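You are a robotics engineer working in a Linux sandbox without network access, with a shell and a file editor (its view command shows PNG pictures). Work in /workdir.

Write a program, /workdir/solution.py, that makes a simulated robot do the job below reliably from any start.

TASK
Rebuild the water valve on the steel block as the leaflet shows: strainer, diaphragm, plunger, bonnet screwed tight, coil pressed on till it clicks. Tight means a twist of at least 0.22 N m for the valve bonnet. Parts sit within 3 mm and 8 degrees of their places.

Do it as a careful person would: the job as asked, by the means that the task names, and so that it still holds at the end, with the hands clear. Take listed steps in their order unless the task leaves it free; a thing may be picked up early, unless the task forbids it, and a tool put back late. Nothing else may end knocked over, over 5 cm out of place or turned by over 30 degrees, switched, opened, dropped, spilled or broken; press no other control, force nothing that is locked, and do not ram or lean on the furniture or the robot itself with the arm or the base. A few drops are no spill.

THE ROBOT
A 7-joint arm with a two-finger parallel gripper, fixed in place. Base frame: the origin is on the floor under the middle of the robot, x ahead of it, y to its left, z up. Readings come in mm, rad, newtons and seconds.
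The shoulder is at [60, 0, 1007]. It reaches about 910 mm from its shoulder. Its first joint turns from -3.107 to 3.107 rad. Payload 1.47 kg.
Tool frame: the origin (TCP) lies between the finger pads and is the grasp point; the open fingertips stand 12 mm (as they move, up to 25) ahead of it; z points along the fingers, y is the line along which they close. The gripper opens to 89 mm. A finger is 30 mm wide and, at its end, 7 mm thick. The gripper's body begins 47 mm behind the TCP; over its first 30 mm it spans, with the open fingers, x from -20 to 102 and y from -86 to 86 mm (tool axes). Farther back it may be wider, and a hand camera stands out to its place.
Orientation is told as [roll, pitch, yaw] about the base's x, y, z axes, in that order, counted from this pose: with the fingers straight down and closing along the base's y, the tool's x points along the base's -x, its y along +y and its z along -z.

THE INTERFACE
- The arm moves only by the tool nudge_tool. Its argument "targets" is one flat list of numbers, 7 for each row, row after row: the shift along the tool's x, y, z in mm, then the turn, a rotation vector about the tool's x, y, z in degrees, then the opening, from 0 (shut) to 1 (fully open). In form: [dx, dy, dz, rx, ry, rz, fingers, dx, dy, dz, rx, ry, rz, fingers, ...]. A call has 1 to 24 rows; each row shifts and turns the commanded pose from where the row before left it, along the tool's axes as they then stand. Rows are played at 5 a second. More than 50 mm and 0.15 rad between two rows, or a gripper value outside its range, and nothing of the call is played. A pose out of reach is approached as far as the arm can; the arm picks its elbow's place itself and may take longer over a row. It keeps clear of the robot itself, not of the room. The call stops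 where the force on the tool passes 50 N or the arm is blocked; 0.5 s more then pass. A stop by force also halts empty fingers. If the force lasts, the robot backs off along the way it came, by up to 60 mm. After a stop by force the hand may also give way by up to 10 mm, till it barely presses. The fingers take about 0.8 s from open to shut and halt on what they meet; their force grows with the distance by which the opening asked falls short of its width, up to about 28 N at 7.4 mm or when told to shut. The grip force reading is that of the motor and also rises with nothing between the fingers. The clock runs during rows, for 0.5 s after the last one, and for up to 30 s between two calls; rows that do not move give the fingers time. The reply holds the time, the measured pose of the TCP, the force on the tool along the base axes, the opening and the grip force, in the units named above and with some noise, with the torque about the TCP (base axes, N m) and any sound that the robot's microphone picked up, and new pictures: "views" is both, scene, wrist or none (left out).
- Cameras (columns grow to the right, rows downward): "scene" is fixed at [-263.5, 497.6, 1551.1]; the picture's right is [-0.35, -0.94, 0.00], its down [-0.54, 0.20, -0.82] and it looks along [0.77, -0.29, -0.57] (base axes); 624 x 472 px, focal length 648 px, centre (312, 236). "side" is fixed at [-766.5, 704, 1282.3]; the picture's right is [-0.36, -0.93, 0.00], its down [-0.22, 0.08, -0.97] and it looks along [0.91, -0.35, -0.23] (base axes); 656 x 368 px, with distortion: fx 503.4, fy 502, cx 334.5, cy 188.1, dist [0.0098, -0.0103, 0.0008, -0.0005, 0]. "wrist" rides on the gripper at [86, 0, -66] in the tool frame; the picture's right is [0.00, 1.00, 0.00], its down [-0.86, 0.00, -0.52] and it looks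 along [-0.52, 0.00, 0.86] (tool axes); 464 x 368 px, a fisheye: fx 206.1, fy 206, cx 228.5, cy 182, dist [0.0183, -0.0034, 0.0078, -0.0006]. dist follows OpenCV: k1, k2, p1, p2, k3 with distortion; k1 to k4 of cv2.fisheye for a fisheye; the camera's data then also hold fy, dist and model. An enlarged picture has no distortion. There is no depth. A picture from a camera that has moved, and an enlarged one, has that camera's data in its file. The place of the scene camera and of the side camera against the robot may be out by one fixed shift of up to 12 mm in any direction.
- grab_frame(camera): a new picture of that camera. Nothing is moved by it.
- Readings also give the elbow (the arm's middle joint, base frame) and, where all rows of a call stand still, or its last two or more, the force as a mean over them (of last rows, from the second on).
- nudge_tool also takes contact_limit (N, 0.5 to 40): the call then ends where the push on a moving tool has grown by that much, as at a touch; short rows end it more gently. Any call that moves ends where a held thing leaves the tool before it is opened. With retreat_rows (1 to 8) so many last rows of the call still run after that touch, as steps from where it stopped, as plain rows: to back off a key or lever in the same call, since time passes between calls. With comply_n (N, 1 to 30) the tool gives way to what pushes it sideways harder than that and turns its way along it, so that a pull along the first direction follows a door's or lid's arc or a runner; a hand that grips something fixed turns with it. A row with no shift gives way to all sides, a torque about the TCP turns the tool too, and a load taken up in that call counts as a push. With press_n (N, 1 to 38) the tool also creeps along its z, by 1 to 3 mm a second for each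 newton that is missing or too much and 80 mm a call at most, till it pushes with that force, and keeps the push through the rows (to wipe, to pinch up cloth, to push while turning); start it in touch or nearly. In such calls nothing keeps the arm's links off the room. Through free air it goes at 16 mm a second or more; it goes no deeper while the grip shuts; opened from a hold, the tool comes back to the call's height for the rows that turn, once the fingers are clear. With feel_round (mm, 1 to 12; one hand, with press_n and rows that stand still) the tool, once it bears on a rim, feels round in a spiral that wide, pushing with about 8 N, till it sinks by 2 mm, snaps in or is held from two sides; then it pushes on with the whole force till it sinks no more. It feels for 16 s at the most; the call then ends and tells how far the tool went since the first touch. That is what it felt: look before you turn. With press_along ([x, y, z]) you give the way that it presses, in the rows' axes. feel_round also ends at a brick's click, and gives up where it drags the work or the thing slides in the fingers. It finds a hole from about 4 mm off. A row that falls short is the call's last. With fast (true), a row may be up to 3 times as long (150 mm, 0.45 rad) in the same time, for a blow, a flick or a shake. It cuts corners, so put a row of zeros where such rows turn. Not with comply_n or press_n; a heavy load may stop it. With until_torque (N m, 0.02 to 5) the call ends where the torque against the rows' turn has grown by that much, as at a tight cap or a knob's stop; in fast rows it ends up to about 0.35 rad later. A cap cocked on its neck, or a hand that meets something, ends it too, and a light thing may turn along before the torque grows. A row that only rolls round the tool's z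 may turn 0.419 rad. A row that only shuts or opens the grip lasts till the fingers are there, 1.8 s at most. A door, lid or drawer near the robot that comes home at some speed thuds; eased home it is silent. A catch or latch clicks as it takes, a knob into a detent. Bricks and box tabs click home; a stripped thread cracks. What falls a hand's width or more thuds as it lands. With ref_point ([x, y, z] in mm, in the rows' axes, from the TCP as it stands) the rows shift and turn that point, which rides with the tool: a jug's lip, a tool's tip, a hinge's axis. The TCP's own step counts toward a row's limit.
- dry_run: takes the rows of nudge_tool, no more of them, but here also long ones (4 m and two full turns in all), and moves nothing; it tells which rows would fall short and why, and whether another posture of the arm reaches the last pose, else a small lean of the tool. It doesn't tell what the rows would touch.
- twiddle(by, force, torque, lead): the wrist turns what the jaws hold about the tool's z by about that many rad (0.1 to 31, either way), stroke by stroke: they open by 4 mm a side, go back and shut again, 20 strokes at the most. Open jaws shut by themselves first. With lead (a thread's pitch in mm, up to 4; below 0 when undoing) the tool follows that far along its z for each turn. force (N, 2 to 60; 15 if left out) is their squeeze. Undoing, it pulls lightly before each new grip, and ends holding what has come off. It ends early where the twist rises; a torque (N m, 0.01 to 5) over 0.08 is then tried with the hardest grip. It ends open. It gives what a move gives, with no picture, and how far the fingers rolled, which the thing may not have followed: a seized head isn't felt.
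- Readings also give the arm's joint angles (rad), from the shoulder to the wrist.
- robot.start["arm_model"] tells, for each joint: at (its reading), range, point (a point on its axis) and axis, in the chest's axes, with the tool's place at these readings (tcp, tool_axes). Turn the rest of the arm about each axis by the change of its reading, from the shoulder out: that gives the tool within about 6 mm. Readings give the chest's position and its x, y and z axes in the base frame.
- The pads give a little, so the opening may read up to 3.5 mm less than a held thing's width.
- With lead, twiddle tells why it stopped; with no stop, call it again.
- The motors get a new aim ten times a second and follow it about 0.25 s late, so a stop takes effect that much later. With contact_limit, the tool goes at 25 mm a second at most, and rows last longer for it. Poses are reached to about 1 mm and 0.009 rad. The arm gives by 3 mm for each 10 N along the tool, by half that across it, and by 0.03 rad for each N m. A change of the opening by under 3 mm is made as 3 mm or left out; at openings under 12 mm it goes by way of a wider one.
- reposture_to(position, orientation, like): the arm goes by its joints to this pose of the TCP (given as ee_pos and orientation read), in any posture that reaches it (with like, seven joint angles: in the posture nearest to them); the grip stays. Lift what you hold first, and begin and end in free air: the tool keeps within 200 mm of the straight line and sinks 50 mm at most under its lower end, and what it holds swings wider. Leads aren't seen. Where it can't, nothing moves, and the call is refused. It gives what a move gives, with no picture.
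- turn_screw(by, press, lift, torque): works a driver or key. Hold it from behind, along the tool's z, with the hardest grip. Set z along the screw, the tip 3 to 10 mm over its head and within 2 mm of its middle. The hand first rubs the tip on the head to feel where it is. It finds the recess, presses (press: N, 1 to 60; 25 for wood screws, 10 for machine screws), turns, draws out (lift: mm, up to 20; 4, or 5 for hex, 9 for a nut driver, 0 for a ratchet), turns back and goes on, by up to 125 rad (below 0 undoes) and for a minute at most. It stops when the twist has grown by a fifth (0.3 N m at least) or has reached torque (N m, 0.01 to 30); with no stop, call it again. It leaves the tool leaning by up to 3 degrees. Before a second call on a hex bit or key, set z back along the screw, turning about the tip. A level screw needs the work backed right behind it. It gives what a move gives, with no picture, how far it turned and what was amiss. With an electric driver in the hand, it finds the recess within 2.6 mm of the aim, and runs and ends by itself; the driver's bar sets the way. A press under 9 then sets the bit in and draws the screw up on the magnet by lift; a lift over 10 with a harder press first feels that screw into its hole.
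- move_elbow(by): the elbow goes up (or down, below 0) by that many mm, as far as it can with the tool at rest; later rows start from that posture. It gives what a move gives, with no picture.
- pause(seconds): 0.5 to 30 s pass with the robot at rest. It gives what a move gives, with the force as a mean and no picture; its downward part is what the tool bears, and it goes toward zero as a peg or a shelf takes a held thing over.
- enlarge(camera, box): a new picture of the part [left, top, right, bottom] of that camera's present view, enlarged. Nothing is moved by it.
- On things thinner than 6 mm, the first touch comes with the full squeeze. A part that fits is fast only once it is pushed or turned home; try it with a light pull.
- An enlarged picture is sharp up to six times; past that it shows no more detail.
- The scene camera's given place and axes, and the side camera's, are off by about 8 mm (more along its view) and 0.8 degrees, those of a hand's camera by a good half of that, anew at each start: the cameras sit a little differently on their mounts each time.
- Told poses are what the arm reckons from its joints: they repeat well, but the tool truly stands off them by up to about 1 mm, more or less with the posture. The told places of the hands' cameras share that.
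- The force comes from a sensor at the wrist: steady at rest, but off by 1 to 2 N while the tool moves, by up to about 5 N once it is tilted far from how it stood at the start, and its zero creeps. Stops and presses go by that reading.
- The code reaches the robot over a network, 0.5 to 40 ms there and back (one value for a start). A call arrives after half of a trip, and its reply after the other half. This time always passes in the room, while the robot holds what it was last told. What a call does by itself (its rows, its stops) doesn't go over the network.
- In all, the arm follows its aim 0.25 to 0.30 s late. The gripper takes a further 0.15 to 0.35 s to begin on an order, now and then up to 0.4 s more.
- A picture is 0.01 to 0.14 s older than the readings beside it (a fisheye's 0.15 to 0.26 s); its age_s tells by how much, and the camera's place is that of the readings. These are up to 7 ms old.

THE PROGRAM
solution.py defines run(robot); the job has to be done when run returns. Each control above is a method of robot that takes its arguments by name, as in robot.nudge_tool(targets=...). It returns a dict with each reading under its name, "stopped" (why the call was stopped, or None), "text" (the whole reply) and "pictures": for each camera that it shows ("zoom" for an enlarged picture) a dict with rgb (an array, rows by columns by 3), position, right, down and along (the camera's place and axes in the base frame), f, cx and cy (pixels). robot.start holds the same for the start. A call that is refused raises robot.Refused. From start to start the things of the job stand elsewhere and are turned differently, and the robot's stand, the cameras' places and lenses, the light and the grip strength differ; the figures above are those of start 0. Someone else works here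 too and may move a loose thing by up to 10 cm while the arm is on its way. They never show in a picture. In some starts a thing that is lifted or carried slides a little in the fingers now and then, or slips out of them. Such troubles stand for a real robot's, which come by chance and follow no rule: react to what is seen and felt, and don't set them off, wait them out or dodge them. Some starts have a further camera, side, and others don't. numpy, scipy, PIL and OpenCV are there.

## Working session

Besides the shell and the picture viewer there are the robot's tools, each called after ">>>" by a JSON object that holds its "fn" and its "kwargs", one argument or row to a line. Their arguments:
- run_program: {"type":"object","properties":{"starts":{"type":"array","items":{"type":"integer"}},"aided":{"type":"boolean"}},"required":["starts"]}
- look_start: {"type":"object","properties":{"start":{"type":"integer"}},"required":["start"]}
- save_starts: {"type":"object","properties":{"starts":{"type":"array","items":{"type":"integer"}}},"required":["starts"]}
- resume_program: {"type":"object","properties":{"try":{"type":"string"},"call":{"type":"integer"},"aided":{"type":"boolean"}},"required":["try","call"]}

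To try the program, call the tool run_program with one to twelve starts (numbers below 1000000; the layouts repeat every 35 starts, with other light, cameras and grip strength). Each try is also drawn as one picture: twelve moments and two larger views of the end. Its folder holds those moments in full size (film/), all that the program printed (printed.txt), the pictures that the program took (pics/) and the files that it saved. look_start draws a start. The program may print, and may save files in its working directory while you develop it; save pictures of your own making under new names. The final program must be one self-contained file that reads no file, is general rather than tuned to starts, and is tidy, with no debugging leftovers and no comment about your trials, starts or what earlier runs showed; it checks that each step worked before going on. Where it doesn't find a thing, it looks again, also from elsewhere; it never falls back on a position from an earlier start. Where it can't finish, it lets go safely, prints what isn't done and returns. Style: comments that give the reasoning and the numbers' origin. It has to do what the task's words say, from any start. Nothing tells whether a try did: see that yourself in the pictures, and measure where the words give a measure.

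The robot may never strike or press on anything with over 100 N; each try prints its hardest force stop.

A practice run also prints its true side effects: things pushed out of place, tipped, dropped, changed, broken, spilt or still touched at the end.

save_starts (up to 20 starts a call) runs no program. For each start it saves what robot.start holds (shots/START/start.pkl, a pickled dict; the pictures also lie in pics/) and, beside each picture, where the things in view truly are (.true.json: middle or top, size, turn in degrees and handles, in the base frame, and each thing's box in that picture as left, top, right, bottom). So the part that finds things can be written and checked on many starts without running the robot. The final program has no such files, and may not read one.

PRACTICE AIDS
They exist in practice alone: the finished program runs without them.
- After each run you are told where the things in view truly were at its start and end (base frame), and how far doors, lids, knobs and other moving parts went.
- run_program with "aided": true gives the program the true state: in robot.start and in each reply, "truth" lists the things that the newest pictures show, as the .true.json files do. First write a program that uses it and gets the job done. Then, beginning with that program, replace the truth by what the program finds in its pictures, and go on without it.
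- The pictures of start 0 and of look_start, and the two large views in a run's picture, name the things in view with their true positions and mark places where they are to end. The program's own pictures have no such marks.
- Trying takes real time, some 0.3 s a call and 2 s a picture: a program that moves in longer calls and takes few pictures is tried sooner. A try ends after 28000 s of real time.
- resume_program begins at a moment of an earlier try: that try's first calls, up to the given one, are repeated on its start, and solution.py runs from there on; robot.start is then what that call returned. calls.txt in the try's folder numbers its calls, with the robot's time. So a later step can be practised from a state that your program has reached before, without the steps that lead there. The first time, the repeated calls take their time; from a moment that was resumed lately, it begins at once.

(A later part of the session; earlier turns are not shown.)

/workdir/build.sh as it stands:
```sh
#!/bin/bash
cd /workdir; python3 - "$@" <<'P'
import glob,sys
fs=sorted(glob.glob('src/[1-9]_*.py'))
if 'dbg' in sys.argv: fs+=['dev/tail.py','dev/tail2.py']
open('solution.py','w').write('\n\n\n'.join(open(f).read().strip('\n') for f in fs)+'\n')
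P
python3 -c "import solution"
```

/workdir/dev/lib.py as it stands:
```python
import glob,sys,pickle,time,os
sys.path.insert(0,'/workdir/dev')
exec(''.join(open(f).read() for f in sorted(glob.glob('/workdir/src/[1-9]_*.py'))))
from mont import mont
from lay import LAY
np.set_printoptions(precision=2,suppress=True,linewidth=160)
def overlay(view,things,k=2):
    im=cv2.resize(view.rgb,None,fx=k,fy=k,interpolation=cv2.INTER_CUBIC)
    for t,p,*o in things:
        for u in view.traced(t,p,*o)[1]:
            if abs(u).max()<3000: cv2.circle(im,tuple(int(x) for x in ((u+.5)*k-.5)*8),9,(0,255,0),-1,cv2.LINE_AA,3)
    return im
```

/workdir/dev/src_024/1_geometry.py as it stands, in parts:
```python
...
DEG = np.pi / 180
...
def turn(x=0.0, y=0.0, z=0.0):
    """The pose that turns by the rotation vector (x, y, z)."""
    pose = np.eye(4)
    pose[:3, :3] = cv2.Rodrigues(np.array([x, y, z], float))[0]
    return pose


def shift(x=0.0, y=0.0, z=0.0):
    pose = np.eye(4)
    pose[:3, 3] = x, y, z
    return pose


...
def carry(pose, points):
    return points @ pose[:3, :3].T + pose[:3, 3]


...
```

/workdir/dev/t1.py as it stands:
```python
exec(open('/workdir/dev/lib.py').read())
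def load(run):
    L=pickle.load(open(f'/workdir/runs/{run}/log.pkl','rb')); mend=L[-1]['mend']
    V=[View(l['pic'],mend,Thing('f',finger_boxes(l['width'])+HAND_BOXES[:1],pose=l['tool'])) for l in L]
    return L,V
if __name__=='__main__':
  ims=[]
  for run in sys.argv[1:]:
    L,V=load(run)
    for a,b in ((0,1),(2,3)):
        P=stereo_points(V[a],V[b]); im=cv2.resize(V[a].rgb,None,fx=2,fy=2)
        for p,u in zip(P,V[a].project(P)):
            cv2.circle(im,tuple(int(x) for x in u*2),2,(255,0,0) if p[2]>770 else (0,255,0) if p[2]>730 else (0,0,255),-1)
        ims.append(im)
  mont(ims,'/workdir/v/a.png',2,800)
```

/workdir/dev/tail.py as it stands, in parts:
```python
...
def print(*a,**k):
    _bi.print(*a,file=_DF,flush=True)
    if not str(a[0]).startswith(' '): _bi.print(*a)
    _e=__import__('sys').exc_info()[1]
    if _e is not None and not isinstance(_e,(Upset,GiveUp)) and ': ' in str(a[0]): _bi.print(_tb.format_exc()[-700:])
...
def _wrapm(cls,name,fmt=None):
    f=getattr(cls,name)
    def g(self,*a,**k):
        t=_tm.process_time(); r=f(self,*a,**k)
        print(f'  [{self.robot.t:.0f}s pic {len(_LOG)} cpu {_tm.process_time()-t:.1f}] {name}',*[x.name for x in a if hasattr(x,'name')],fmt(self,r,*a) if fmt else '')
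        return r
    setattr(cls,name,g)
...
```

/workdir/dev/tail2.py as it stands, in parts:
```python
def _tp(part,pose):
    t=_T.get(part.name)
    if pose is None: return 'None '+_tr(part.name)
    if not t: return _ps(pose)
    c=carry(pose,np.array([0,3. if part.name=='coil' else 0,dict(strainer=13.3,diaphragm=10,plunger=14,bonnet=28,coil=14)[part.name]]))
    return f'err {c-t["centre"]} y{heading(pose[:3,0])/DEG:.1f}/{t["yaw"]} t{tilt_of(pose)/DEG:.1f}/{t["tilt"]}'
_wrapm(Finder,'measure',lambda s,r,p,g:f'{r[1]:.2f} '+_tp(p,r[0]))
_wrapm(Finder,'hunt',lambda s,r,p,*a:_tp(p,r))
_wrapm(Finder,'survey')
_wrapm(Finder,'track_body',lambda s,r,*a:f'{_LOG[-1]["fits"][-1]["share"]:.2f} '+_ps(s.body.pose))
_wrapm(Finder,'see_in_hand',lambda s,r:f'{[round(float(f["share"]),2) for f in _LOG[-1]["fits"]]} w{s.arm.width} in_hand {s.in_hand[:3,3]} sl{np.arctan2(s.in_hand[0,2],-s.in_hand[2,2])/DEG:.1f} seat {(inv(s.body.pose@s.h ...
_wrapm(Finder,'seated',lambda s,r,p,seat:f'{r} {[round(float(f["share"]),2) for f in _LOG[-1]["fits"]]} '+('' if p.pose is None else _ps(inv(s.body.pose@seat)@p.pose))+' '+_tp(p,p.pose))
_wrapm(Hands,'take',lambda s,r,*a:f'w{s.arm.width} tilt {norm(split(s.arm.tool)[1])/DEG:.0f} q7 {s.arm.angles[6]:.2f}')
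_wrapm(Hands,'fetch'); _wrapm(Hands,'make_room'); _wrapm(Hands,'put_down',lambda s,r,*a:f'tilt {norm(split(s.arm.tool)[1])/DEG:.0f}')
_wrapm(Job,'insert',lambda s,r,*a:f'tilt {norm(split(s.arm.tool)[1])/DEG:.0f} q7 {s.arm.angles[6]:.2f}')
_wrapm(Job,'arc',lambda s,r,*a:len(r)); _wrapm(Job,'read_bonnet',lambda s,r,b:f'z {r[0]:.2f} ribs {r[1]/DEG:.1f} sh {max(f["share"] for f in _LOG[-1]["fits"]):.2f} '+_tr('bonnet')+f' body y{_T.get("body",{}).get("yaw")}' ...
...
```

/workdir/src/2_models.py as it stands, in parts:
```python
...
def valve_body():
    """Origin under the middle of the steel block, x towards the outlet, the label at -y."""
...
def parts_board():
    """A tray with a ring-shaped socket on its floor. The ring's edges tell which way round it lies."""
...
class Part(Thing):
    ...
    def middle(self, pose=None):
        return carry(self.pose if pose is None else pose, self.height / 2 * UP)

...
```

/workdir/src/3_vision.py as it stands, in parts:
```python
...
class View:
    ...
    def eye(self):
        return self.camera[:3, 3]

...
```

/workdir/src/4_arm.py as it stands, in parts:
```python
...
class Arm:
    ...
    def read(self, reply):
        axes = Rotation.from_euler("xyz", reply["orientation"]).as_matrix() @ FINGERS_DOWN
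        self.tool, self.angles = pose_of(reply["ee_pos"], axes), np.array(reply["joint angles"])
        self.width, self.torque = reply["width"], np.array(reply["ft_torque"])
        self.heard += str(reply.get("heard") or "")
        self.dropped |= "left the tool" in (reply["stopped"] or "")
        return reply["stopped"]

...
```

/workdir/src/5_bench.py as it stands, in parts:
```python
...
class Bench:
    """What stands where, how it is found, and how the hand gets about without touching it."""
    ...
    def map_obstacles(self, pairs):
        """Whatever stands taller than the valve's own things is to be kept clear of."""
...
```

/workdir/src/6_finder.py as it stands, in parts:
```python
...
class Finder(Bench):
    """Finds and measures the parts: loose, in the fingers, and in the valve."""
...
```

View /workdir/v/a.png

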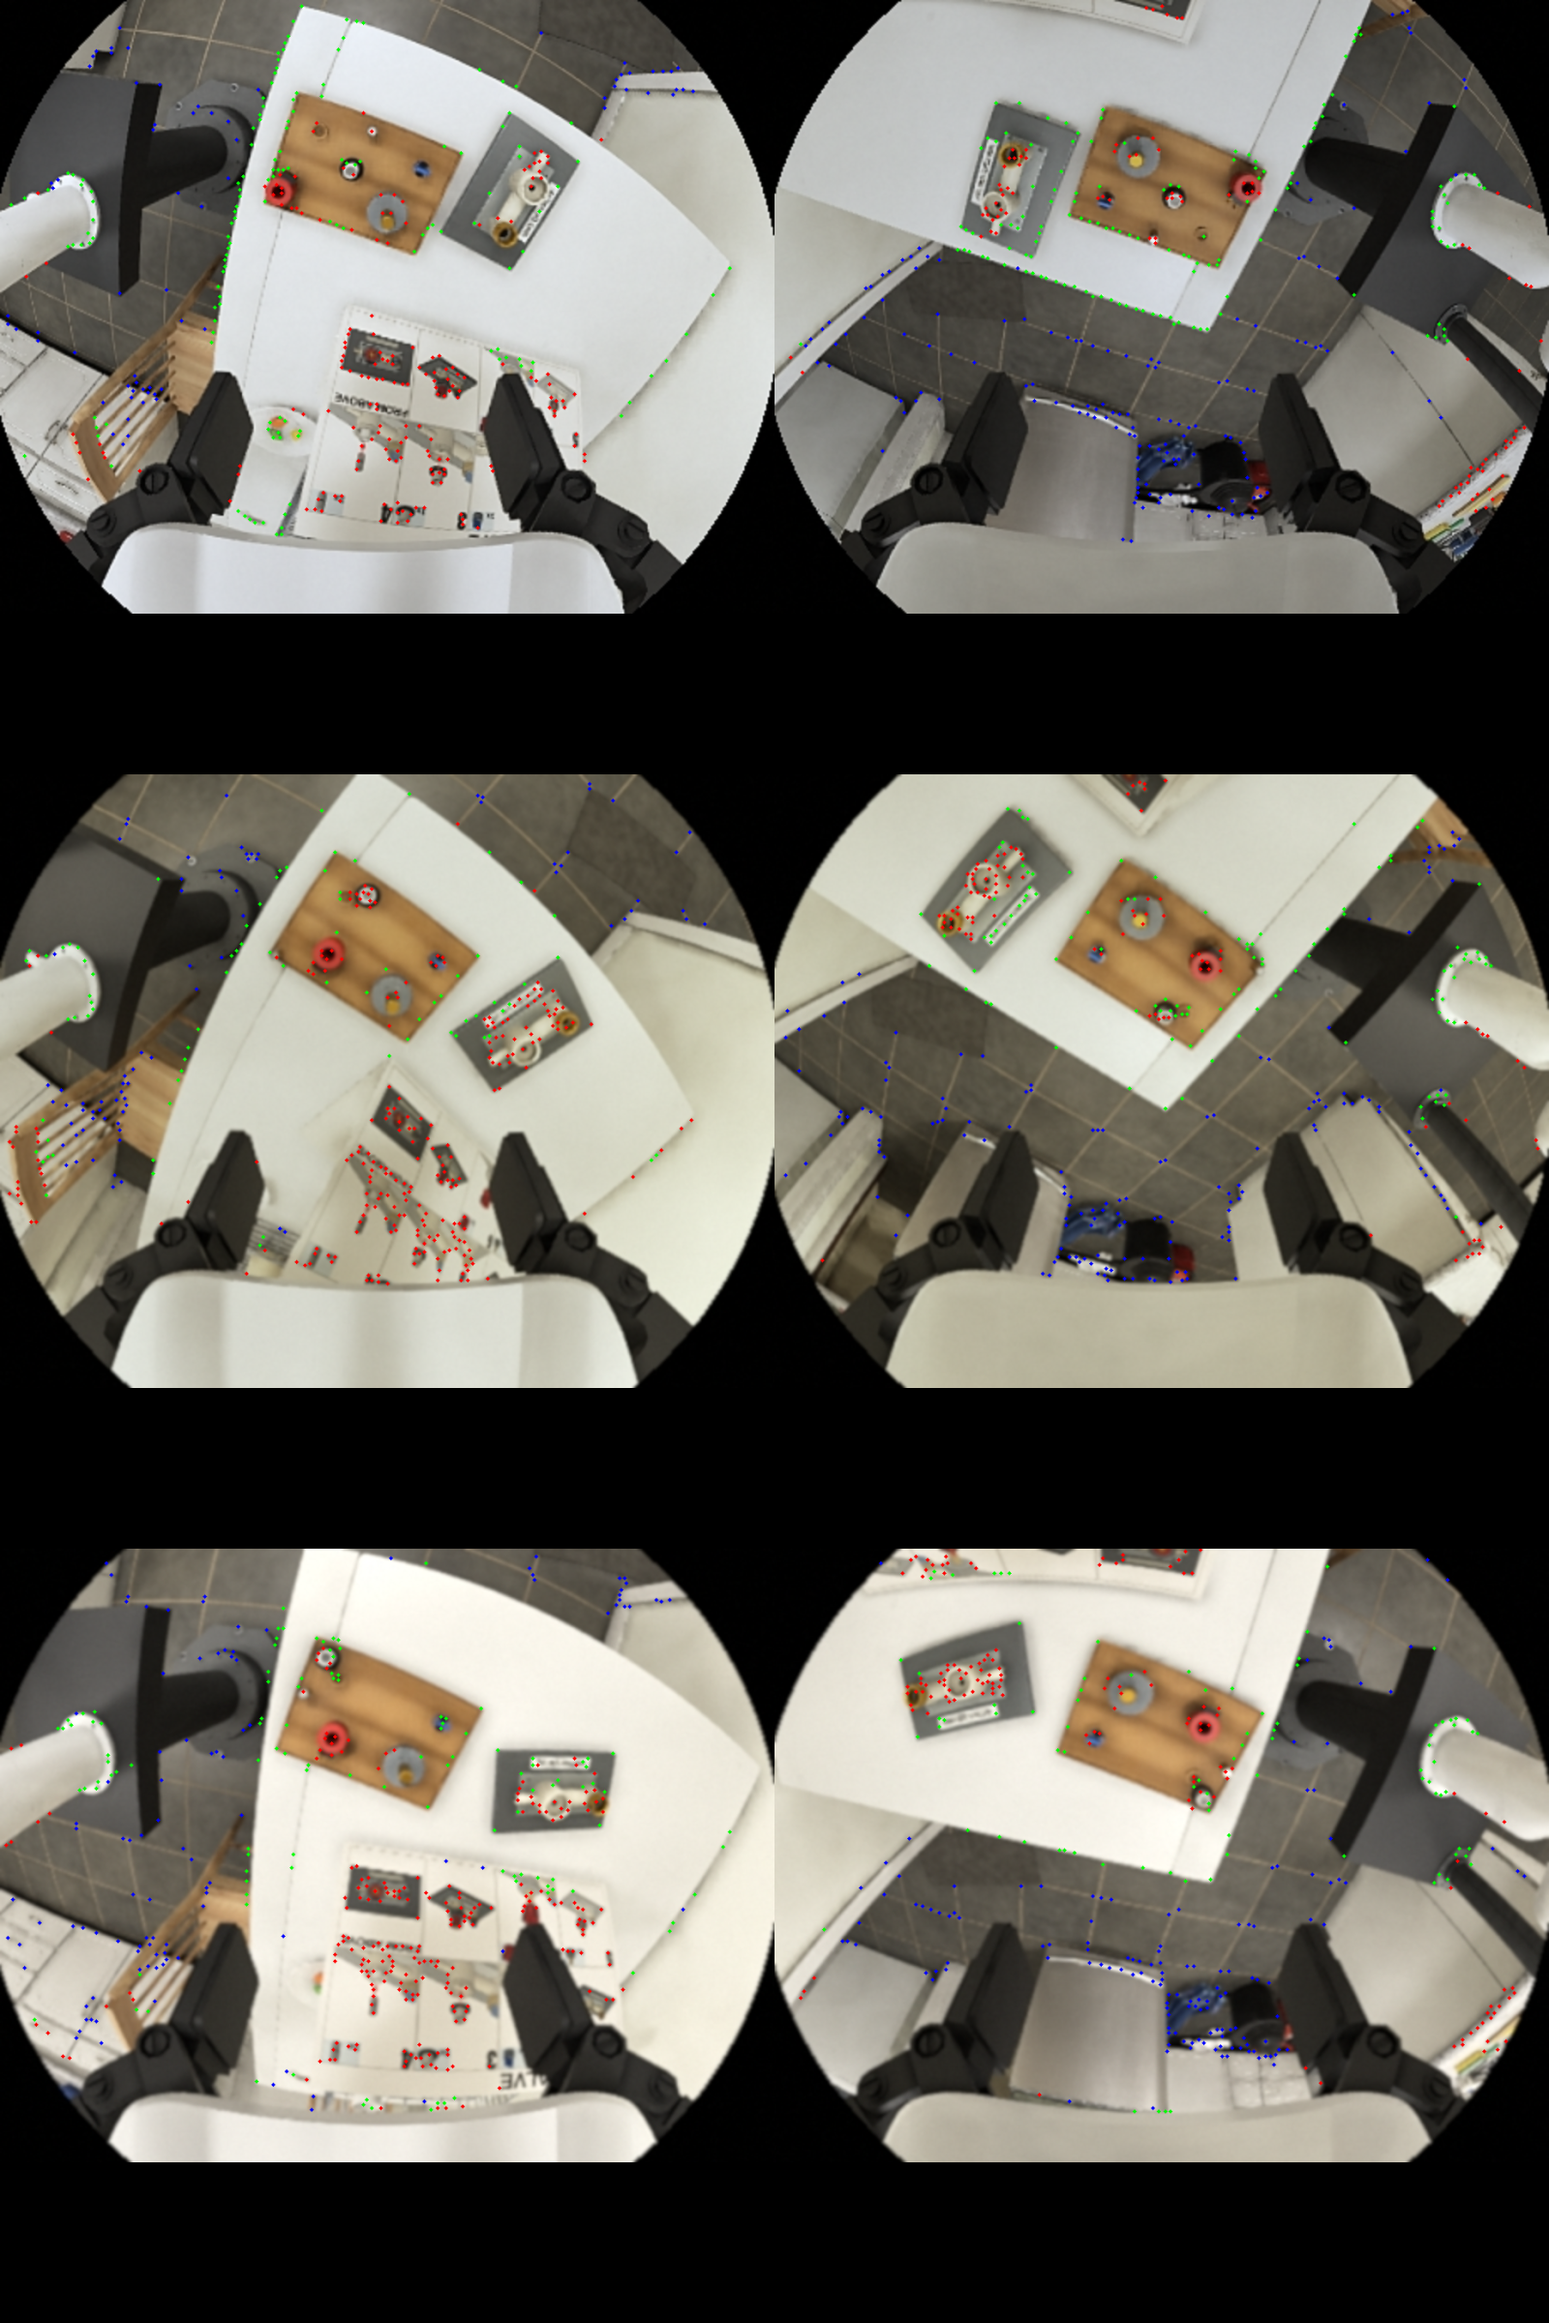

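```bash
cd /workdir/dev && cat > t19.py <<'E'
from t1 import *
for run in sorted(glob.glob('../runs/024_start*')+glob.glob('../runs/021_start*')) if len(sys.argv)<2 else sys.argv[1:]:
    run=os.path.basename(run)
    try: L,V=load(run)
    except Exception as e: continue
    T=next((l['truth']['leaflet'] for l in L if 'leaflet' in l['truth']),None); out=[]
    F=[v for v in V[:9] if v.fisheye is not None][:4]
    b=Bench.__new__(Bench); b.table=750; b.body=valve_body(); b.board=parts_board(); b.board.pose=L[-1]['board']
    for mend,body in ((np.eye(4),None),(L[-1]['mend'].copy(),L[-1]['body'])):
        for v in F: v.mend=mend
        b.body.pose=body; b.map_obstacles([F[:2],F[2:]]); s=b.leaflet; bx=s.solids[0]
        o=''
        if T:
            TP=shift(*T['centre'][:2],750)@turn(z=T['yaw']*DEG)
            c=carry(inv(TP)@s.pose,np.array([(x,0,0) for x in (bx.low[0],bx.high[0])]+[(x,300,0) for x in (bx.low[0],bx.high[0])]))
            o=str(c.round().astype(int).tolist())
        cl='' if b.clutter is None else f'clutter {b.clutter.n} '+str(np.unique((b.clutter.data/50).round()*50,axis=0).astype(int).tolist()[:6])
        print(run,o,cl)
E
python3 t19.py
```

```text
021_start1 [[-228, -84, 0], [219, -95, 0], [-224, 67, 259], [223, 55, 259]] 
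021_start1 [[-222, -87, 0], [220, -93, 0], [-220, 64, 259], [222, 58, 259]] 
021_start2 [[-197, -91, 0], [223, -96, 0], [-195, 58, 261], [225, 53, 261]] 
021_start2 [[-202, -89, 0], [218, -98, 0], [-198, 63, 259], [222, 53, 259]] 
021_start3 [[-196, -87, 0], [224, -98, 0], [-192, 63, 260], [228, 51, 260]] 
021_start3 [[-198, -148, 0], [219, -102, 0], [-216, 11, 254], [202, 57, 254]] clutter 4 [[500, 100, 850], [550, 100, 850]]
021_start4 [[-232, -89, 0], [232, -91, 0], [-232, 56, 262], [233, 55, 262]] 
021_start4 [[-237, -87, 0], [232, -89, 0], [-236, 60, 262], [233, 58, 262]] clutter 1 [[-600, 350, 900]]
021_start5 [[-213, -80, 0], [207, -82, 0], [-212, 66, 262], [208, 65, 262]] 
021_start5 [[-203, -94, 0], [217, -95, 0], [-202, 55, 260], [218, 54, 260]] clutter 1 [[-450, 400, 900]]
021_start6 [[-252, -89, 0], [220, -99, 0], [-248, 63, 259], [223, 52, 259]] 
021_start6 [[-253, -95, 0], [218, -104, 0], [-250, 61, 256], [221, 52, 256]] 
021_start7 [[-200, -93, 0], [220, -97, 0], [-199, 59, 259], [221, 55, 259]] 
021_start7 [[-199, -96, 0], [221, -97, 0], [-199, 52, 261], [221, 52, 261]] 
021_start8 [[-187, -94, 0], [233, -98, 0], [-186, 57, 260], [234, 52, 260]] 
021_start8 [[-198, -96, 0], [222, -101, 0], [-197, 52, 261], [223, 47, 261]] 
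024_start1 [[-221, -88, 0], [233, -101, 0], [-217, 63, 259], [237, 50, 259]] 
024_start1 [[-223, -90, 0], [233, -101, 0], [-219, 61, 259], [236, 51, 259]] 
024_start10 [[-201, -86, 0], [219, -86, 0], [-201, 62, 261], [219, 62, 261]] 
024_start10 [[-202, -86, 0], [218, -87, 0], [-202, 62, 261], [218, 60, 261]] 
024_start11 [[-237, -88, 0], [222, -88, 0], [-237, 64, 259], [222, 64, 259]] 
024_start11 [[-239, -101, 0], [219, -97, 0], [-240, 52, 258], [218, 56, 258]] clutter 4 [[600, 0, 850]]
024_start12 [[-197, -93, 0], [223, -92, 0], [-197, 59, 258], [223, 61, 258]] 
024_start12 [[-195, -127, 0], [224, -102, 0], [-204, 28, 257], [215, 53, 257]] 
024_start13 [[-198, -103, 0], [222, -101, 0], [-199, 47, 259], [221, 50, 259]] 
024_start13 [[-220, -98, 0], [220, -99, 0], [-219, 53, 260], [221, 51, 260]] 
024_start3 [[-197, -80, 0], [223, -93, 0], [-192, 67, 262], [228, 53, 262]] 
024_start3 [[-201, -85, 0], [219, -93, 0], [-198, 66, 259], [222, 58, 259]] 
024_start4 [[-215, -109, 0], [238, -101, 0], [-218, 39, 261], [235, 48, 261]] 
024_start4 [[-215, -102, 0], [239, -97, 0], [-217, 47, 261], [237, 52, 261]] 
024_start9 [[-212, -94, 0], [226, -98, 0], [-210, 51, 263], [228, 47, 263]] 
024_start9 [[-219, -101, 0], [219, -95, 0], [-221, 46, 261], [217, 52, 261]] 
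```

```bash
cd /workdir/dev && python3 - <<'E'
s=open('tail2.py').read()
s=s.replace("lambda s,r,p,g:f'{r[1]:.2f} '","lambda s,r,p,*a:f'{r[1]:.2f} '")
s=s.replace("_wrapm(Finder,'survey')","""_wrapm(Finder,'survey')
_cs=Finder.check_stance
def _c(self,part,views,poses):
    try: _cs(self,part,views,poses)
    finally:
        f=_LOG[views[-1].idx]['fits'][-1]; print(f'    stance {part.name} {f["share"]:.2f} rise {part.middle(f["pose"])[2]-part.middle(poses[-1])[2]:.1f} lean {norm(f["pose"][:3,2]-poses[-1][:3,2])/DEG:.1f}',_tp(part,f['pose']))
Finder.check_stance=_c""")
open('tail2.py','w').write(s)
E
(python3 -u mock.py 1 3 4 9 > /tmp/m1.txt 2>&1 &  python3 -u mock.py 13 26 28 30 > /tmp/m2.txt 2>&1; wait); cat /tmp/m1.txt /tmp/m2.txt | cut -c1-200 | head -60
```

```text
1 done 364.0999999999905 175 32.326544761657715 ['strainer', 'diaphragm', 'plunger', 'bonnet', 'coil']
3 done 435.49999999998744 210 48.09980869293213 ['strainer', 'diaphragm', 'plunger', 'bonnet', 'coil']
4 done 373.99999999999005 175 37.23087239265442 ['strainer', 'diaphragm', 'plunger', 'bonnet', 'coil']
9 done 352.7999999999909 169 34.73161697387695 ['strainer', 'diaphragm', 'plunger', 'bonnet', 'coil']
fit the plunger: the plunger does not sit right
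13 done 404.29999999998876 197 37.16088247299194 ['strainer', 'diaphragm', 'plunger', 'bonnet', 'coil']
26 done 440.9999999999872 211 49.38918447494507 ['strainer', 'diaphragm', 'plunger', 'bonnet', 'coil']
28 done 418.2999999999882 205 41.651719093322754 ['strainer', 'diaphragm', 'plunger', 'bonnet', 'coil']
30 done 367.09999999999036 178 35.49774694442749 ['strainer', 'diaphragm', 'plunger', 'bonnet', 'coil']
```

```bash
cd /workdir && ./build.sh dbg && cp solution.py dev/sol_dbg_026.py
```

```text
(no output)
```

>>> {"fn": "run_program", "kwargs": {
  "starts": [4,13,12,11,14,15,16,17],
  "aided": true
}}

```text
start 4: the program ran to its end; ended at 481 s after 325 calls; force stops 0; side effects: none; picture: runs/026_start4/film.png
truly, at the start (base frame, mm): water valve body middle [678.0, 272.0, 778.0], turned -163.0 degrees; inlet strainer middle [509.0, 339.0, 771.0], turned 176.0 degrees; valve diaphragm middle [447.0, 344.0, 768.0], turned 176.0 degrees; valve plunger middle [361.0, 272.0, 772.0], turned -85.0 degrees; valve bonnet middle [487.0, 279.0, 786.0], turned 176.0 degrees; solenoid coil middle [402.0, 285.0, 772.0], turned 176.0 degrees; carrot top middle [447.0, -168.0, 762.0], turned -150.0 degrees; scrap saucer middle [460.0, -190.0, 760.0], turned 0.0 degrees; celery stub middle [448.0, -210.0, 762.0], turned -30.0 degrees; lemon peel middle [485.0, -190.0, 763.0], turned 90.0 degrees; water valve leaflet middle [717.0, 40.0, 883.0], turned 170.0 degrees
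truly, at the end (base frame, mm): water valve body middle [677.0, 272.0, 778.0], turned -164.0 degrees; inlet strainer middle [717.0, 284.0, 805.0], turned -164.0 degrees; valve diaphragm middle [657.0, 266.0, 804.0], turned 168.0 degrees; valve plunger middle [658.0, 267.0, 821.0], turned -90.0 degrees; valve bonnet middle [657.0, 266.0, 821.0], turned 66.0 degrees; solenoid coil middle [658.0, 263.0, 830.0], turned -164.0 degrees; valve parts board middle [444.0, 310.0, 757.0], turned 176.0 degrees; water valve leaflet middle [717.0, 40.0, 883.0], turned 170.0 degrees; carrot top middle [447.0, -168.0, 762.0], turned -150.0 degrees; dirty plate middle [715.0, 170.0, 516.0], turned 40.0 degrees; lemon peel middle [485.0, -190.0, 763.0], turned 90.0 degrees
truly, parts that move: pizza box left lid wing turns from 90 (shut) to 0 (open) degrees: 0 at the start, 0 to 0 on the way, 0 at the end; pizza box lid flap turns from 90 (shut) to 0 (open) degrees: 0 at the start, 0 to 0 on the way, 0 at the end; pizza box lid turns from 90 (shut) to 0 (open) degrees: 0 at the start, 0 to 0 on the way, 0 at the end
The valve is rebuilt.
real 687.4712891578674 robot 480.9

start 13: the program ran to its end; ended at 545 s after 333 calls; force stops 0; side effects: none; picture: runs/026_start13/film.png
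truly, at the start (base frame, mm): water valve body middle [654.0, 301.0, 778.0], turned 117.0 degrees; inlet strainer middle [443.0, 379.0, 759.0], turned -163.0 degrees; valve diaphragm middle [441.0, 303.0, 768.0], turned 178.0 degrees; valve plunger middle [352.0, 251.0, 772.0], turned 52.0 degrees; valve bonnet middle [483.0, 239.0, 786.0], turned 178.0 degrees; solenoid coil middle [398.0, 241.0, 772.0], turned 178.0 degrees; valve parts board middle [439.0, 269.0, 757.0], turned 178.0 degrees; water valve leaflet middle [651.0, 72.0, 883.0], turned -178.0 degrees
truly, at the end (base frame, mm): water valve body middle [653.0, 301.0, 778.0], turned 117.0 degrees; inlet strainer middle [673.0, 265.0, 805.0], turned 118.0 degrees; valve diaphragm middle [644.0, 319.0, 804.0], turned 173.0 degrees; valve plunger middle [645.0, 319.0, 821.0], turned 48.0 degrees; valve bonnet middle [644.0, 319.0, 821.0], turned 83.0 degrees; solenoid coil middle [642.0, 318.0, 830.0], turned 117.0 degrees; valve parts board middle [439.0, 269.0, 757.0], turned 178.0 degrees; water valve leaflet middle [651.0, 72.0, 883.0], turned -178.0 degrees
truly, parts that move: pizza box lid flap turns from 90 (shut) to 0 (open) degrees: 0 at the start, 0 to 0 on the way, 0 at the end; pizza box left lid wing turns from 90 (shut) to 0 (open) degrees: 0 at the start, 0 to 0 on the way, 0 at the end; pizza box lid turns from 90 (shut) to 0 (open) degrees: 0 at the start, 0 to 0 on the way, 0 at the end
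The valve is rebuilt.
real 712.404378414154 robot 544.8

start 12: the program ran to its end; ended at 605 s after 400 calls; force stops 0; side effects: none; picture: runs/026_start12/film.png
truly, at the start (base frame, mm): water valve body middle [657.0, 321.0, 778.0], turned -105.0 degrees; inlet strainer middle [507.0, 314.0, 771.0], turned 180.0 degrees; valve diaphragm middle [403.0, 328.0, 768.0], turned -115.0 degrees; valve plunger middle [355.0, 220.0, 772.0], turned -52.0 degrees; valve bonnet middle [490.0, 252.0, 786.0], turned -180.0 degrees; solenoid coil middle [405.0, 251.0, 772.0], turned -180.0 degrees; valve parts board middle [445.0, 280.0, 757.0], turned 180.0 degrees; carrot top middle [447.0, -168.0, 762.0], turned -150.0 degrees; water valve leaflet middle [728.0, 45.0, 883.0], turned 168.0 degrees
truly, at the end (base frame, mm): water valve body middle [656.0, 320.0, 778.0], turned -106.0 degrees; inlet strainer middle [668.0, 361.0, 805.0], turned -106.0 degrees; valve diaphragm middle [650.0, 301.0, 804.0], turned -123.0 degrees; valve plunger middle [650.0, 301.0, 821.0], turned -60.0 degrees; valve bonnet middle [650.0, 301.0, 821.0], turned 63.0 degrees; solenoid coil middle [653.0, 300.0, 830.0], turned -105.0 degrees; valve parts board middle [445.0, 280.0, 757.0], turned 180.0 degrees; water valve leaflet middle [728.0, 45.0, 883.0], turned 168.0 degrees
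fit the strainer: the move was stopped (stopped in row 4: the held thing left the tool; the commanded pose is now the measured one)
MOVED [98] strainer [508.0, 316.0, 771.0] -> [432.0, 281.0, 771.0] t0 tcp [514.1, 315.9, 843.2]
fit the strainer: the strainer is not where it was
fit the strainer: the move was stopped (stopped in row 5: the held thing left the tool; the commanded pose is now the measured one)
fit the bonnet: the move was stopped (stopped in row 4: the held thing left the tool; the commanded pose is now the measured one)
The valve is rebuilt.
real 796.3820130825043 robot 605.1

start 11: the program ran to its end; ended at 572 s after 401 calls; force stops 0; side effects: none; picture: runs/026_start11/film.png
truly, at the start (base frame, mm): water valve body middle [674.0, 230.0, 778.0], turned 85.0 degrees; inlet strainer middle [557.0, 214.0, 771.0], turned 180.0 degrees; valve diaphragm middle [484.0, 184.0, 768.0], turned -135.0 degrees; valve plunger middle [490.0, 234.0, 772.0], turned 26.0 degrees; valve bonnet middle [540.0, 152.0, 786.0], turned 180.0 degrees; solenoid coil middle [416.0, 140.0, 772.0], turned -15.0 degrees
truly, at the end (base frame, mm): water valve body middle [685.0, 172.0, 778.0], turned 85.0 degrees; inlet strainer middle [682.0, 130.0, 805.0], turned -94.0 degrees; valve diaphragm middle [687.0, 193.0, 804.0], turned -132.0 degrees; valve plunger middle [687.0, 193.0, 821.0], turned 29.0 degrees; valve bonnet middle [687.0, 192.0, 822.0], turned 56.0 degrees; solenoid coil middle [684.0, 193.0, 831.0], turned 86.0 degrees; water valve leaflet middle [750.0, -76.0, 883.0], turned -178.0 degrees; valve parts board middle [495.0, 180.0, 757.0], turned -180.0 degrees
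truly, parts that move: pizza box left lid wing turns from 90 (shut) to 0 (open) degrees: 0 at the start, 0 to 0 on the way, 0 at the end
MOVED [38] body [674.0, 230.0, 778.0] -> [686.0, 172.0, 778.0] t0 tcp [629.9, 145.8, 854.0]
find the valve and the parts: the valve is not where it was
fit the coil: the coil does not sit right
The valve is rebuilt.
real 812.5521731376648 robot 572.2

start 14: the program ran to its end; ended at 517 s after 343 calls; force stops 0; side effects: none; picture: runs/026_start14/film.png
truly, at the start (base frame, mm): water valve body middle [634.0, 327.0, 778.0], turned 101.0 degrees; inlet strainer middle [501.0, 329.0, 771.0], turned -73.0 degrees; valve diaphragm middle [435.0, 312.0, 768.0], turned 168.0 degrees; valve plunger middle [355.0, 300.0, 772.0], turned -123.0 degrees; valve bonnet middle [490.0, 252.0, 786.0], turned -180.0 degrees; solenoid coil middle [405.0, 251.0, 772.0], turned -180.0 degrees; valve parts board middle [445.0, 280.0, 757.0], turned -180.0 degrees; water valve leaflet middle [647.0, 59.0, 883.0], turned -173.0 degrees
truly, at the end (base frame, mm): water valve body middle [633.0, 327.0, 778.0], turned 101.0 degrees; inlet strainer middle [641.0, 285.0, 805.0], turned -79.0 degrees; valve diaphragm middle [629.0, 347.0, 804.0], turned 174.0 degrees; valve plunger middle [629.0, 347.0, 821.0], turned -124.0 degrees; valve bonnet middle [629.0, 346.0, 821.0], turned 65.0 degrees; solenoid coil middle [626.0, 346.0, 830.0], turned 101.0 degrees; water valve leaflet middle [647.0, 59.0, 883.0], turned -173.0 degrees; valve parts board middle [445.0, 280.0, 757.0], turned 180.0 degrees
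truly, parts that move: pizza box left lid wing turns from 90 (shut) to 0 (open) degrees: 0 at the start, 0 to 0 on the way, 0 at the end; pizza box lid flap turns from 90 (shut) to 0 (open) degrees: 0 at the start, 0 to 0 on the way, 0 at the end
The valve is rebuilt.
real 778.6273944377899 robot 516.7

start 15: the program ran to its end; ended at 509 s after 316 calls; force stops 0; side effects: none; picture: runs/026_start15/film.png
truly, at the start (base frame, mm): water valve body middle [629.0, 255.0, 778.0], turned 65.0 degrees; inlet strainer middle [466.0, 352.0, 771.0], turned -72.0 degrees; valve diaphragm middle [396.0, 331.0, 768.0], turned -74.0 degrees; valve plunger middle [335.0, 260.0, 772.0], turned -63.0 degrees; valve bonnet middle [457.0, 275.0, 781.0], turned -9.0 degrees; solenoid coil middle [342.0, 305.0, 772.0], turned -157.0 degrees; valve parts board middle [413.0, 316.0, 757.0], turned -166.0 degrees
truly, at the end (base frame, mm): water valve body middle [629.0, 255.0, 778.0], turned 66.0 degrees; inlet strainer middle [612.0, 216.0, 805.0], turned -114.0 degrees; valve diaphragm middle [637.0, 273.0, 804.0], turned -70.0 degrees; valve plunger middle [637.0, 274.0, 821.0], turned -59.0 degrees; valve bonnet middle [637.0, 273.0, 821.0], turned -10.0 degrees; solenoid coil middle [634.0, 274.0, 830.0], turned 66.0 degrees; water valve leaflet middle [619.0, 32.0, 883.0], turned -179.0 degrees; valve parts board middle [413.0, 316.0, 757.0], turned -166.0 degrees; dirty plate middle [665.0, 170.0, 516.0], turned 40.0 degrees; dish sponge middle [690.0, -155.0, 766.0]; carrot top middle [397.0, -168.0, 762.0], turned -150.0 degrees
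truly, parts that move: spray bottle trigger turns from 0 (shut) to 20 (open) degrees: -0 at the start, -0 to -0 on the way, -0 at the end; pizza box left lid wing turns from 90 (shut) to 0 (open) degrees: 0 at the start, 0 to 0 on the way, 0 at the end; pizza box lid turns from 90 (shut) to 0 (open) degrees: 0 at the start, 0 to 0 on the way, 0 at the end; pizza box lid flap turns from 90 (shut) to 0 (open) degrees: 0 at the start, 0 to 0 on the way, 0 at the end
MOVED [117] bonnet [457.0, 275.0, 781.0] -> [456.0, 267.0, 781.0] t90 tcp [393.4, 335.1, 795.2]
MOVED [119] bonnet [456.0, 267.0, 781.0] -> [458.0, 284.0, 781.0] t90 tcp [392.7, 334.8, 812.9]
The valve is rebuilt.
real 680.0008590221405 robot 509.4

start 16: the program ran to its end; ended at 546 s after 350 calls; force stops 0; side effects: none; picture: runs/026_start16/film.png
truly, at the start (base frame, mm): water valve body middle [650.0, 173.0, 778.0], turned 77.0 degrees; inlet strainer middle [445.0, 259.0, 763.0], turned 1.0 degrees; valve diaphragm middle [432.0, 212.0, 768.0], turned 180.0 degrees; valve plunger middle [395.0, 231.0, 772.0], turned 45.0 degrees; valve bonnet middle [477.0, 150.0, 786.0], turned 180.0 degrees; solenoid coil middle [354.0, 139.0, 772.0], turned 126.0 degrees; valve parts board middle [432.0, 178.0, 757.0], turned 180.0 degrees
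truly, at the end (base frame, mm): water valve body middle [649.0, 173.0, 778.0], turned 78.0 degrees; inlet strainer middle [641.0, 132.0, 805.0], turned 78.0 degrees; valve diaphragm middle [654.0, 192.0, 804.0], turned 179.0 degrees; valve plunger middle [654.0, 192.0, 821.0], turned 39.0 degrees; valve bonnet middle [654.0, 192.0, 821.0], turned 90.0 degrees; solenoid coil middle [651.0, 193.0, 830.0], turned 78.0 degrees; valve parts board middle [432.0, 178.0, 757.0], turned 180.0 degrees; water valve leaflet middle [662.0, -60.0, 883.0], turned 175.0 degrees
truly, parts that move: pizza box left lid wing turns from 90 (shut) to 0 (open) degrees: 0 at the start, 0 to 0 on the way, 0 at the end; pizza box lid flap turns from 90 (shut) to 0 (open) degrees: 0 at the start, 0 to 0 on the way, 0 at the end; pizza box lid turns from 90 (shut) to 0 (open) degrees: 0 at the start, 0 to 0 on the way, 0 at the end
fit the strainer: the move was stopped (stopped in row 4: the held thing left the tool; the commanded pose is now the measured one)
MOVED [445] coil [354.0, 139.0, 772.0] -> [406.0, 160.0, 772.0] t0 tcp [356.0, 139.9, 821.5]
fit the coil: the coil is not where it was
The valve is rebuilt.
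real 750.4056222438812 robot 546.4

start 17: the program ran to its end; ended at 551 s after 346 calls; force stops 0; side effects: none; picture: runs/026_start17/film.png
truly, at the start (base frame, mm): water valve body middle [624.0, 241.0, 778.0], turned -125.0 degrees; inlet strainer middle [457.0, 314.0, 771.0], turned -180.0 degrees; valve diaphragm middle [395.0, 314.0, 768.0], turned -180.0 degrees; valve plunger middle [310.0, 335.0, 772.0], turned 180.0 degrees; valve bonnet middle [440.0, 252.0, 786.0], turned -180.0 degrees; solenoid coil middle [355.0, 251.0, 772.0], turned -180.0 degrees; valve parts board middle [395.0, 280.0, 757.0], turned -180.0 degrees
truly, at the end (base frame, mm): water valve body middle [623.0, 241.0, 778.0], turned -125.0 degrees; inlet strainer middle [648.0, 275.0, 805.0], turned -124.0 degrees; valve diaphragm middle [612.0, 224.0, 804.0], turned 176.0 degrees; valve plunger middle [612.0, 225.0, 821.0], turned 176.0 degrees; valve bonnet middle [612.0, 225.0, 821.0], turned 87.0 degrees; solenoid coil middle [614.0, 223.0, 830.0], turned -125.0 degrees; valve parts board middle [395.0, 280.0, 757.0], turned -180.0 degrees; water valve leaflet middle [650.0, 14.0, 883.0], turned -179.0 degrees; carrot top middle [397.0, -168.0, 762.0], turned -150.0 degrees; lemon peel middle [435.0, -190.0, 763.0], turned 90.0 degrees; scrap saucer middle [410.0, -190.0, 760.0], turned 0.0 degrees; dish sponge middle [661.0, -180.0, 766.0]; celery stub middle [398.0, -210.0, 762.0], turned -30.0 degrees
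truly, parts that move: pizza box left lid wing turns from 90 (shut) to 0 (open) degrees: 0 at the start, 0 to 0 on the way, 0 at the end; pizza box lid flap turns from 90 (shut) to 0 (open) degrees: 0 at the start, 0 to 0 on the way, 0 at the end; pizza box lid turns from 90 (shut) to 0 (open) degrees: 0 at the start, 0 to 0 on the way, 0 at the end
MOVED [122] diaphragm [395.0, 314.0, 768.0] -> [461.0, 304.0, 768.0] t0 tcp [390.2, 314.7, 814.9]
fit the diaphragm: the diaphragm is not where it was
fit the bonnet: the bonnet does not sit right
press the coil home: the move was stopped (stopped in row 3: the held thing left the tool; the commanded pose is now the measured one)
The valve is rebuilt.
real 739.5666012763977 robot 551.2
```

```bash
cd /workdir && grep -h "stance" runs/026_*/dbg.txt | awk '{print $2,$3,$5,$7}' | sort | tr '\n' ';'; echo; echo ---11; awk '/take coil/{f=1} f' runs/026_start11/dbg.txt | cut -c1-210; echo ---17;  awk '/take bonnet/{f=1} f' runs/026_start17/dbg.txt | grep -v "track_body" | cut -c1-210
```

```text
bonnet 0.52 -0.5 0.9;bonnet 0.57 -0.3 0.2;bonnet 0.58 -0.0 0.3;bonnet 0.58 -0.4 0.2;bonnet 0.59 1.0 0.3;bonnet 0.65 -0.5 0.1;bonnet 0.67 0.1 0.3;bonnet 0.69 -0.0 0.0;bonnet 0.73 -0.0 0.1;bonnet 0.74 -1.1 0.4;coil 0.62 -0.3 0.2;coil 0.64 -0.1 1.2;coil 0.72 0.4 1.0;coil 0.74 -0.4 0.3;coil 0.79 0.4 0.2;coil 0.80 0.1 0.1;coil 0.86 -0.3 0.5;coil 0.88 -0.3 0.3;diaphragm 0.60 0.2 0.5;diaphragm 0.65 -0.2 0.3;diaphragm 0.68 -0.0 0.6;diaphragm 0.76 -0.4 0.2;diaphragm 0.78 -0.1 0.1;diaphragm 0.85 -0.5 0.2;diaphragm 0.85 0.2 0.1;diaphragm 0.88 -0.7 0.1;plunger 0.65 0.0 0.2;plunger 0.73 0.5 0.1;plunger 0.80 -0.4 0.8;plunger 0.85 0.1 0.4;plunger 0.85 0.3 0.3;plunger 0.87 -0.2 0.3;plunger 0.87 0.1 1.0;plunger 0.87 0.4 0.5;strainer 0.50 -1.0 1.7;strainer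 0.61 -0.2 0.5;strainer 0.70 -0.2 1.0;strainer 0.79 -0.4 1.0;strainer 0.80 -0.4 0.2;strainer 0.84 -0.5 0.3;strainer 0.85 -0.0 0.1;strainer 0.85 -0.2 0.2;strainer 0.86 -0.7 0.3;strainer 0.88 -0.3 0.4;strainer 0.88 0.4 0.2;strainer 0.90 0.1 0.0;
---11
  [489s pic 111 cpu 1.2] take coil w31.1 tilt 0 q7 -0.61
  [489s pic 111 cpu 1.5] fetch coil 
  [489s pic 112 cpu 0.3] see_in_hand [0.77, 0.76, 0.76] w31.1 in_hand [-0.33  0.46 33.07] sl0.4 seat [-77.15 266.8  -41.43] err [ 0.5  -0.69 -0.69] y-14.1/-16.0 t0.4/0 TH[ 2.88 -1.41 18.4 ]
  [497s pic 113 cpu 0.4] see_in_hand [0.78, 0.78, 0.78] w31.1 in_hand [ 0.12  0.21 33.02] sl0.3 seat [ 0.01 -0.21 39.41] err [ 0.07 -0.35  0.19] y84.3/84.0 t0.4/1 TH[ 3.26 -0.49 19.24]
  [497s pic 114 cpu 0.1] track_body 0.89 [685.96 172.62 749.97] y85.5 t0.0
      [503] nudge_tool stopped: stopped in row 22: the force on the tool changed by as much as was ask F=[0.3, 0.3, 0.3] T=[-0.08, 0.07, -0.01]
  [506s pic 114 cpu 1.0] insert coil tilt 1 q7 -2.16
  [510s pic 115 cpu 0.1] track_body 0.86 [686.04 172.42 749.97] y85.5 t0.0
  [517s pic 117 cpu 0.1] track_body 0.84 [686.37 171.62 749.97] y85.4 t0.0
  [517s pic 118 cpu 1.6] seated coil False [0.58, 0.59, 0.59] [0.26 0.17 2.28] y0.9 t0.9 err [ 0.6  -0.99  2.99] y86.3/85.0 t0.9/0
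fit the coil: the coil does not sit right
  [522s pic 118 cpu 0.0] recover 
      move: gap [-1.14  0.81  0.98] [ 0.17  0.4  -0.09] q [ 0.12  0.47  0.22  1.53 -0.1   1.15  0.08] dq [ 0.   -0.01 -0.01  0.02  0.01 -0.02 -0.01]
  [525s pic 119 cpu 0.1] track_body 0.84 [686.25 171.88 749.97] y85.6 t0.0
  [531s pic 121 cpu 0.1] track_body 0.89 [686.11 171.75 749.97] y85.8 t0.0
  [531s pic 122 cpu 1.5] seated coil True [0.74, 0.74, 0.62] [ 0.24  0.13 -0.24] y-0.2 t0.5 err [ 0.57 -0.89  0.55] y85.6/85.0 t0.5/0
  [535s pic 123 cpu 0.1] track_body 0.82 [685.21 172.41 749.97] y85.5 t0.0
      [538] nudge_tool stopped: stopped in row 11: the force on the tool changed by as much as was ask F=[0.4, 0.2, 0.6] T=[-0.06, 0.08, -0.01]
      [543] nudge_tool stopped: stopped in row 21: the force on the tool changed by as much as was ask F=[0.2, 0.0, 1.3] T=[-0.06, 0.09, -0.02]
      [543] HEARD snap
      move: gap [0.9  0.84 1.39] [-0.11  0.17 -0.17] q [ 0.42  0.72 -0.19  1.23  0.13  1.2   2.4 ] dq [ 0.   -0.   -0.    0.01  0.   -0.   -0.  ]
  [544s pic 123 cpu 0.2] press_home coil 
  [546s pic 124 cpu 0.1] track_body 0.85 [684.84 172.84 749.97] y85.8 t0.0
  [554s pic 126 cpu 0.1] track_body 0.74 [685.48 172.53 749.97] y85.7 t0.0
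  [554s pic 127 cpu 1.0] seated strainer True [0.88, 0.89, 0.77] [-1.11 -0.16  1.27] y1.1 t1.0 err [ 0.41 -0.24  1.53] y86.8/-94.0 t1.0/0
  [558s pic 128 cpu 0.1] track_body 0.86 [685.9  172.19 749.97] y85.8 t0.0
  [565s pic 130 cpu 0.1] track_body 0.83 [685.86 172.27 749.97] y85.8 t0.0
  [565s pic 131 cpu 1.5] seated coil True [0.73, 0.78, 0.67] [-0.08  0.28 -0.03] y0.4 t0.2 err [ 0.01 -0.68 -0.56] y86.3/86.0 t0.2/0
The valve is rebuilt.
real 812.5521731376648 robot 572.2
---17
  [249s pic 68 cpu 0.7] take bonnet w45.9 tilt 0 q7 2.73
  [249s pic 68 cpu 1.7] fetch bonnet 
  [249s pic 69 cpu 0.4] see_in_hand [0.73, 0.72, 0.72] w45.9 in_hand [ 0.11  0.85 31.26] sl0.2 seat [  75.8  -158.67  -24.57] err [-0.43  0.03  1.34] y2.9/180.0 t0.1/0 TH[0.04 0.34 4.6 ]
  [256s pic 70 cpu 0.3] see_in_hand [0.71, 0.71, 0.73] w45.9 in_hand [ 0.29  0.97 31.21] sl0.2 seat [ 0.42  0.11 42.17] err [-0.01  0.43  1.08] y-4.5/173.0 t0.5/0 TH[0.74 0.62 4.3 ]
      [261] nudge_tool stopped: stopped in row 24: the force on the tool changed by as much as was ask F=[0.4, 0.1, -0.1] T=[-0.04, 0.09, 0.0]
  [266s pic 71 cpu 0.9] insert bonnet tilt 1 q7 2.65
  [272s pic 75 cpu 0.5] seated bonnet False [0.52, 0.55, 0.55] [ 1.   -0.    3.03] y5.7 t0.1 err [-0.09 -0.6   3.93] y-118.9/173.0 t0.1/0
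fit the bonnet: the bonnet does not sit right
  [276s pic 75 cpu 0.0] recover 
  [285s pic 79 cpu 0.5] seated bonnet True [0.65, 0.65, 0.68] [-0.27 -0.12 -0.05] y-0.2 t0.0 err [0.23 0.75 0.86] y-124.8/173.0 t0.0/0
  [285s pic 79 cpu 0.4] arc bonnet 41
  [296s pic 81 cpu 0.2] read_bonnet bonnet z 51.32 ribs 1.2 sh 0.82 TRUE [612.0, 224.0, 829.0] y173.0 t0 body y-125.0
  [303s pic 83 cpu 0.2] read_bonnet bonnet z 51.58 ribs 1.1 sh 0.80 TRUE [612.0, 224.0, 829.0] y173.0 t0 body y-125.0
  [325s pic 85 cpu 0.2] read_bonnet bonnet z 49.48 ribs -0.6 sh 0.76 TRUE [612.0, 224.0, 827.0] y-117.0 t0 body y-125.0
  [347s pic 87 cpu 0.2] read_bonnet bonnet z 47.51 ribs -1.8 sh 0.74 TRUE [612.0, 224.0, 825.0] y-47.0 t0 body y-125.0
  [370s pic 89 cpu 0.2] read_bonnet bonnet z 45.39 ribs -5.2 sh 0.77 TRUE [612.0, 224.0, 823.0] y22.0 t0 body y-125.0
  [384s pic 91 cpu 0.2] read_bonnet bonnet z 44.21 ribs -8.2 sh 0.81 TRUE [612.0, 224.0, 822.0] y-125.0 t0 body y-125.0
      [397] nudge_tool stopped: stopped in row 20: the torque grew by the amount asked; the commanded  F=[-0.6, 0.6, -0.3] T=[0.02, -0.19, -0.02]
      bears False [-0.02 -0.13  0.03] 0.01
  [410s pic 93 cpu 0.2] read_bonnet bonnet z 43.89 ribs 7.7 sh 0.81 TRUE [612.0, 224.0, 822.0] y143.0 t0 body y-125.0
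      [420] nudge_tool stopped: stopped in row 8: the torque grew by the amount asked; the commanded p F=[-0.2, 0.9, 0.7] T=[-0.16, 0.29, -0.03]
      bears True [-0.15  0.21  0.49] 0.01
  [427s pic 95 cpu 0.2] read_bonnet bonnet z 43.99 ribs 5.3 sh 0.81 TRUE [612.0, 224.0, 822.0] y87.0 t0 body y-125.0
      [431] nudge_tool stopped: stopped in row 6: the torque grew by the amount asked; the commanded p F=[-1.1, -2.3, 1.4] T=[-0.05, 0.19, -0.06]
      bears True [-0.24  0.2   0.36] 0.01
  [438s pic 97 cpu 0.2] read_bonnet bonnet z 43.79 ribs 5.4 sh 0.81 TRUE [612.0, 225.0, 822.0] y87.0 t0 body y-125.0
      move: gap [ 0.48 -1.41 -0.15] [ 0.11 -0.11 -0.2 ] q [ 0.02 -0.    0.62  2.06  0.    1.08 -2.5 ] dq [ 0.   -0.   -0.01  0.    0.   -0.   -0.01]
  [445s pic 98 cpu 0.2] survey coil 
  [457s pic 99 cpu 0.5] measure coil 0.83 err [0.45 0.27 0.81] y-179.7/-180.0 t0.3/0
  [465s pic 101 cpu 0.5] measure coil 0.89 err [-0.12  0.29  1.02] y-179.5/-180.0 t0.6/0
    stance coil 0.64 rise -0.1 lean 1.2 err [0.11 0.42 0.91] y179.9/-180.0 t1.2/0
  [472s pic 101 cpu 1.4] take coil w31.9 tilt 0 q7 2.29
  [472s pic 101 cpu 1.9] fetch coil 
  [472s pic 102 cpu 0.4] see_in_hand [0.84, 0.84, 0.84] w31.9 in_hand [-0.72  0.68 32.7 ] sl0.6 seat [ 123.12 -228.5   -42.2 ] err [ 0.06 -0.1   1.46] y-179.4/-180.0 t0.7/0 TH[ 2.33  0.72 20.2 ]
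  [479s pic 103 cpu 0.4] see_in_hand [0.88, 0.87, 0.87] w31.9 in_hand [-0.55 -0.04 32.86] sl0.6 seat [-1.45 -0.97 38.64] err [0.53 0.26 1.33] y-124.6/-125.0 t0.3/0 TH[ 2.3   0.47 20.22]
      [485] nudge_tool stopped: stopped in row 22: the force on the tool changed by as much as was ask F=[0.1, 0.3, 0.3] T=[-0.03, 0.03, 0.03]
  [488s pic 104 cpu 1.0] insert coil tilt 0 q7 1.18
  [498s pic 108 cpu 1.4] seated coil True [0.73, 0.74, 0.72] [ 0.01 -0.71 -0.68] y0.1 t1.1 err [ 0.3   0.38 -0.03] y-124.6/-125.0 t1.1/0
      [507] nudge_tool stopped: stopped in row 11: the force on the tool changed by as much as was ask F=[-0.2, 0.1, 0.5] T=[-0.05, 0.01, 0.03]
      [512] nudge_tool stopped: stopped in row 20: the force on the tool changed by as much as was ask F=[-4.4, -0.7, 4.0] T=[-0.1, 0.05, 0.03]
      [512] HEARD snap
      [513] nudge_tool stopped: stopped in row 3: the held thing left the tool; the commanded pose is  F=[0.0, 0.2, -0.1] T=[-0.03, 0.02, 0.03]
press the coil home: the move was stopped (stopped in row 3: the held thing left the tool; the commanded pose is now the measured one)
  [517s pic 109 cpu 0.0] recover 
      [525] nudge_tool stopped: stopped in row 12: the force on the tool changed by as much as was ask F=[-0.3, 0.1, 0.6] T=[-0.03, 0.05, 0.03]
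  [527s pic 110 cpu 0.1] press_home coil 
  [536s pic 114 cpu 0.8] seated strainer True [0.9, 0.9, 0.64] [-0.16  0.07  0.56] y0.9 t0.7 err [-0.08  0.34  1.76] y-123.7/-124.0 t0.7/0
  [546s pic 118 cpu 1.2] seated coil True [0.67, 0.58, 0.57] [-0.38 -0.24 -0.4 ] y-0.6 t0.4 err [0.71 0.47 0.99] y-125.3/-125.0 t0.4/0
The valve is rebuilt.
real 739.5666012763977 robot 551.2
```

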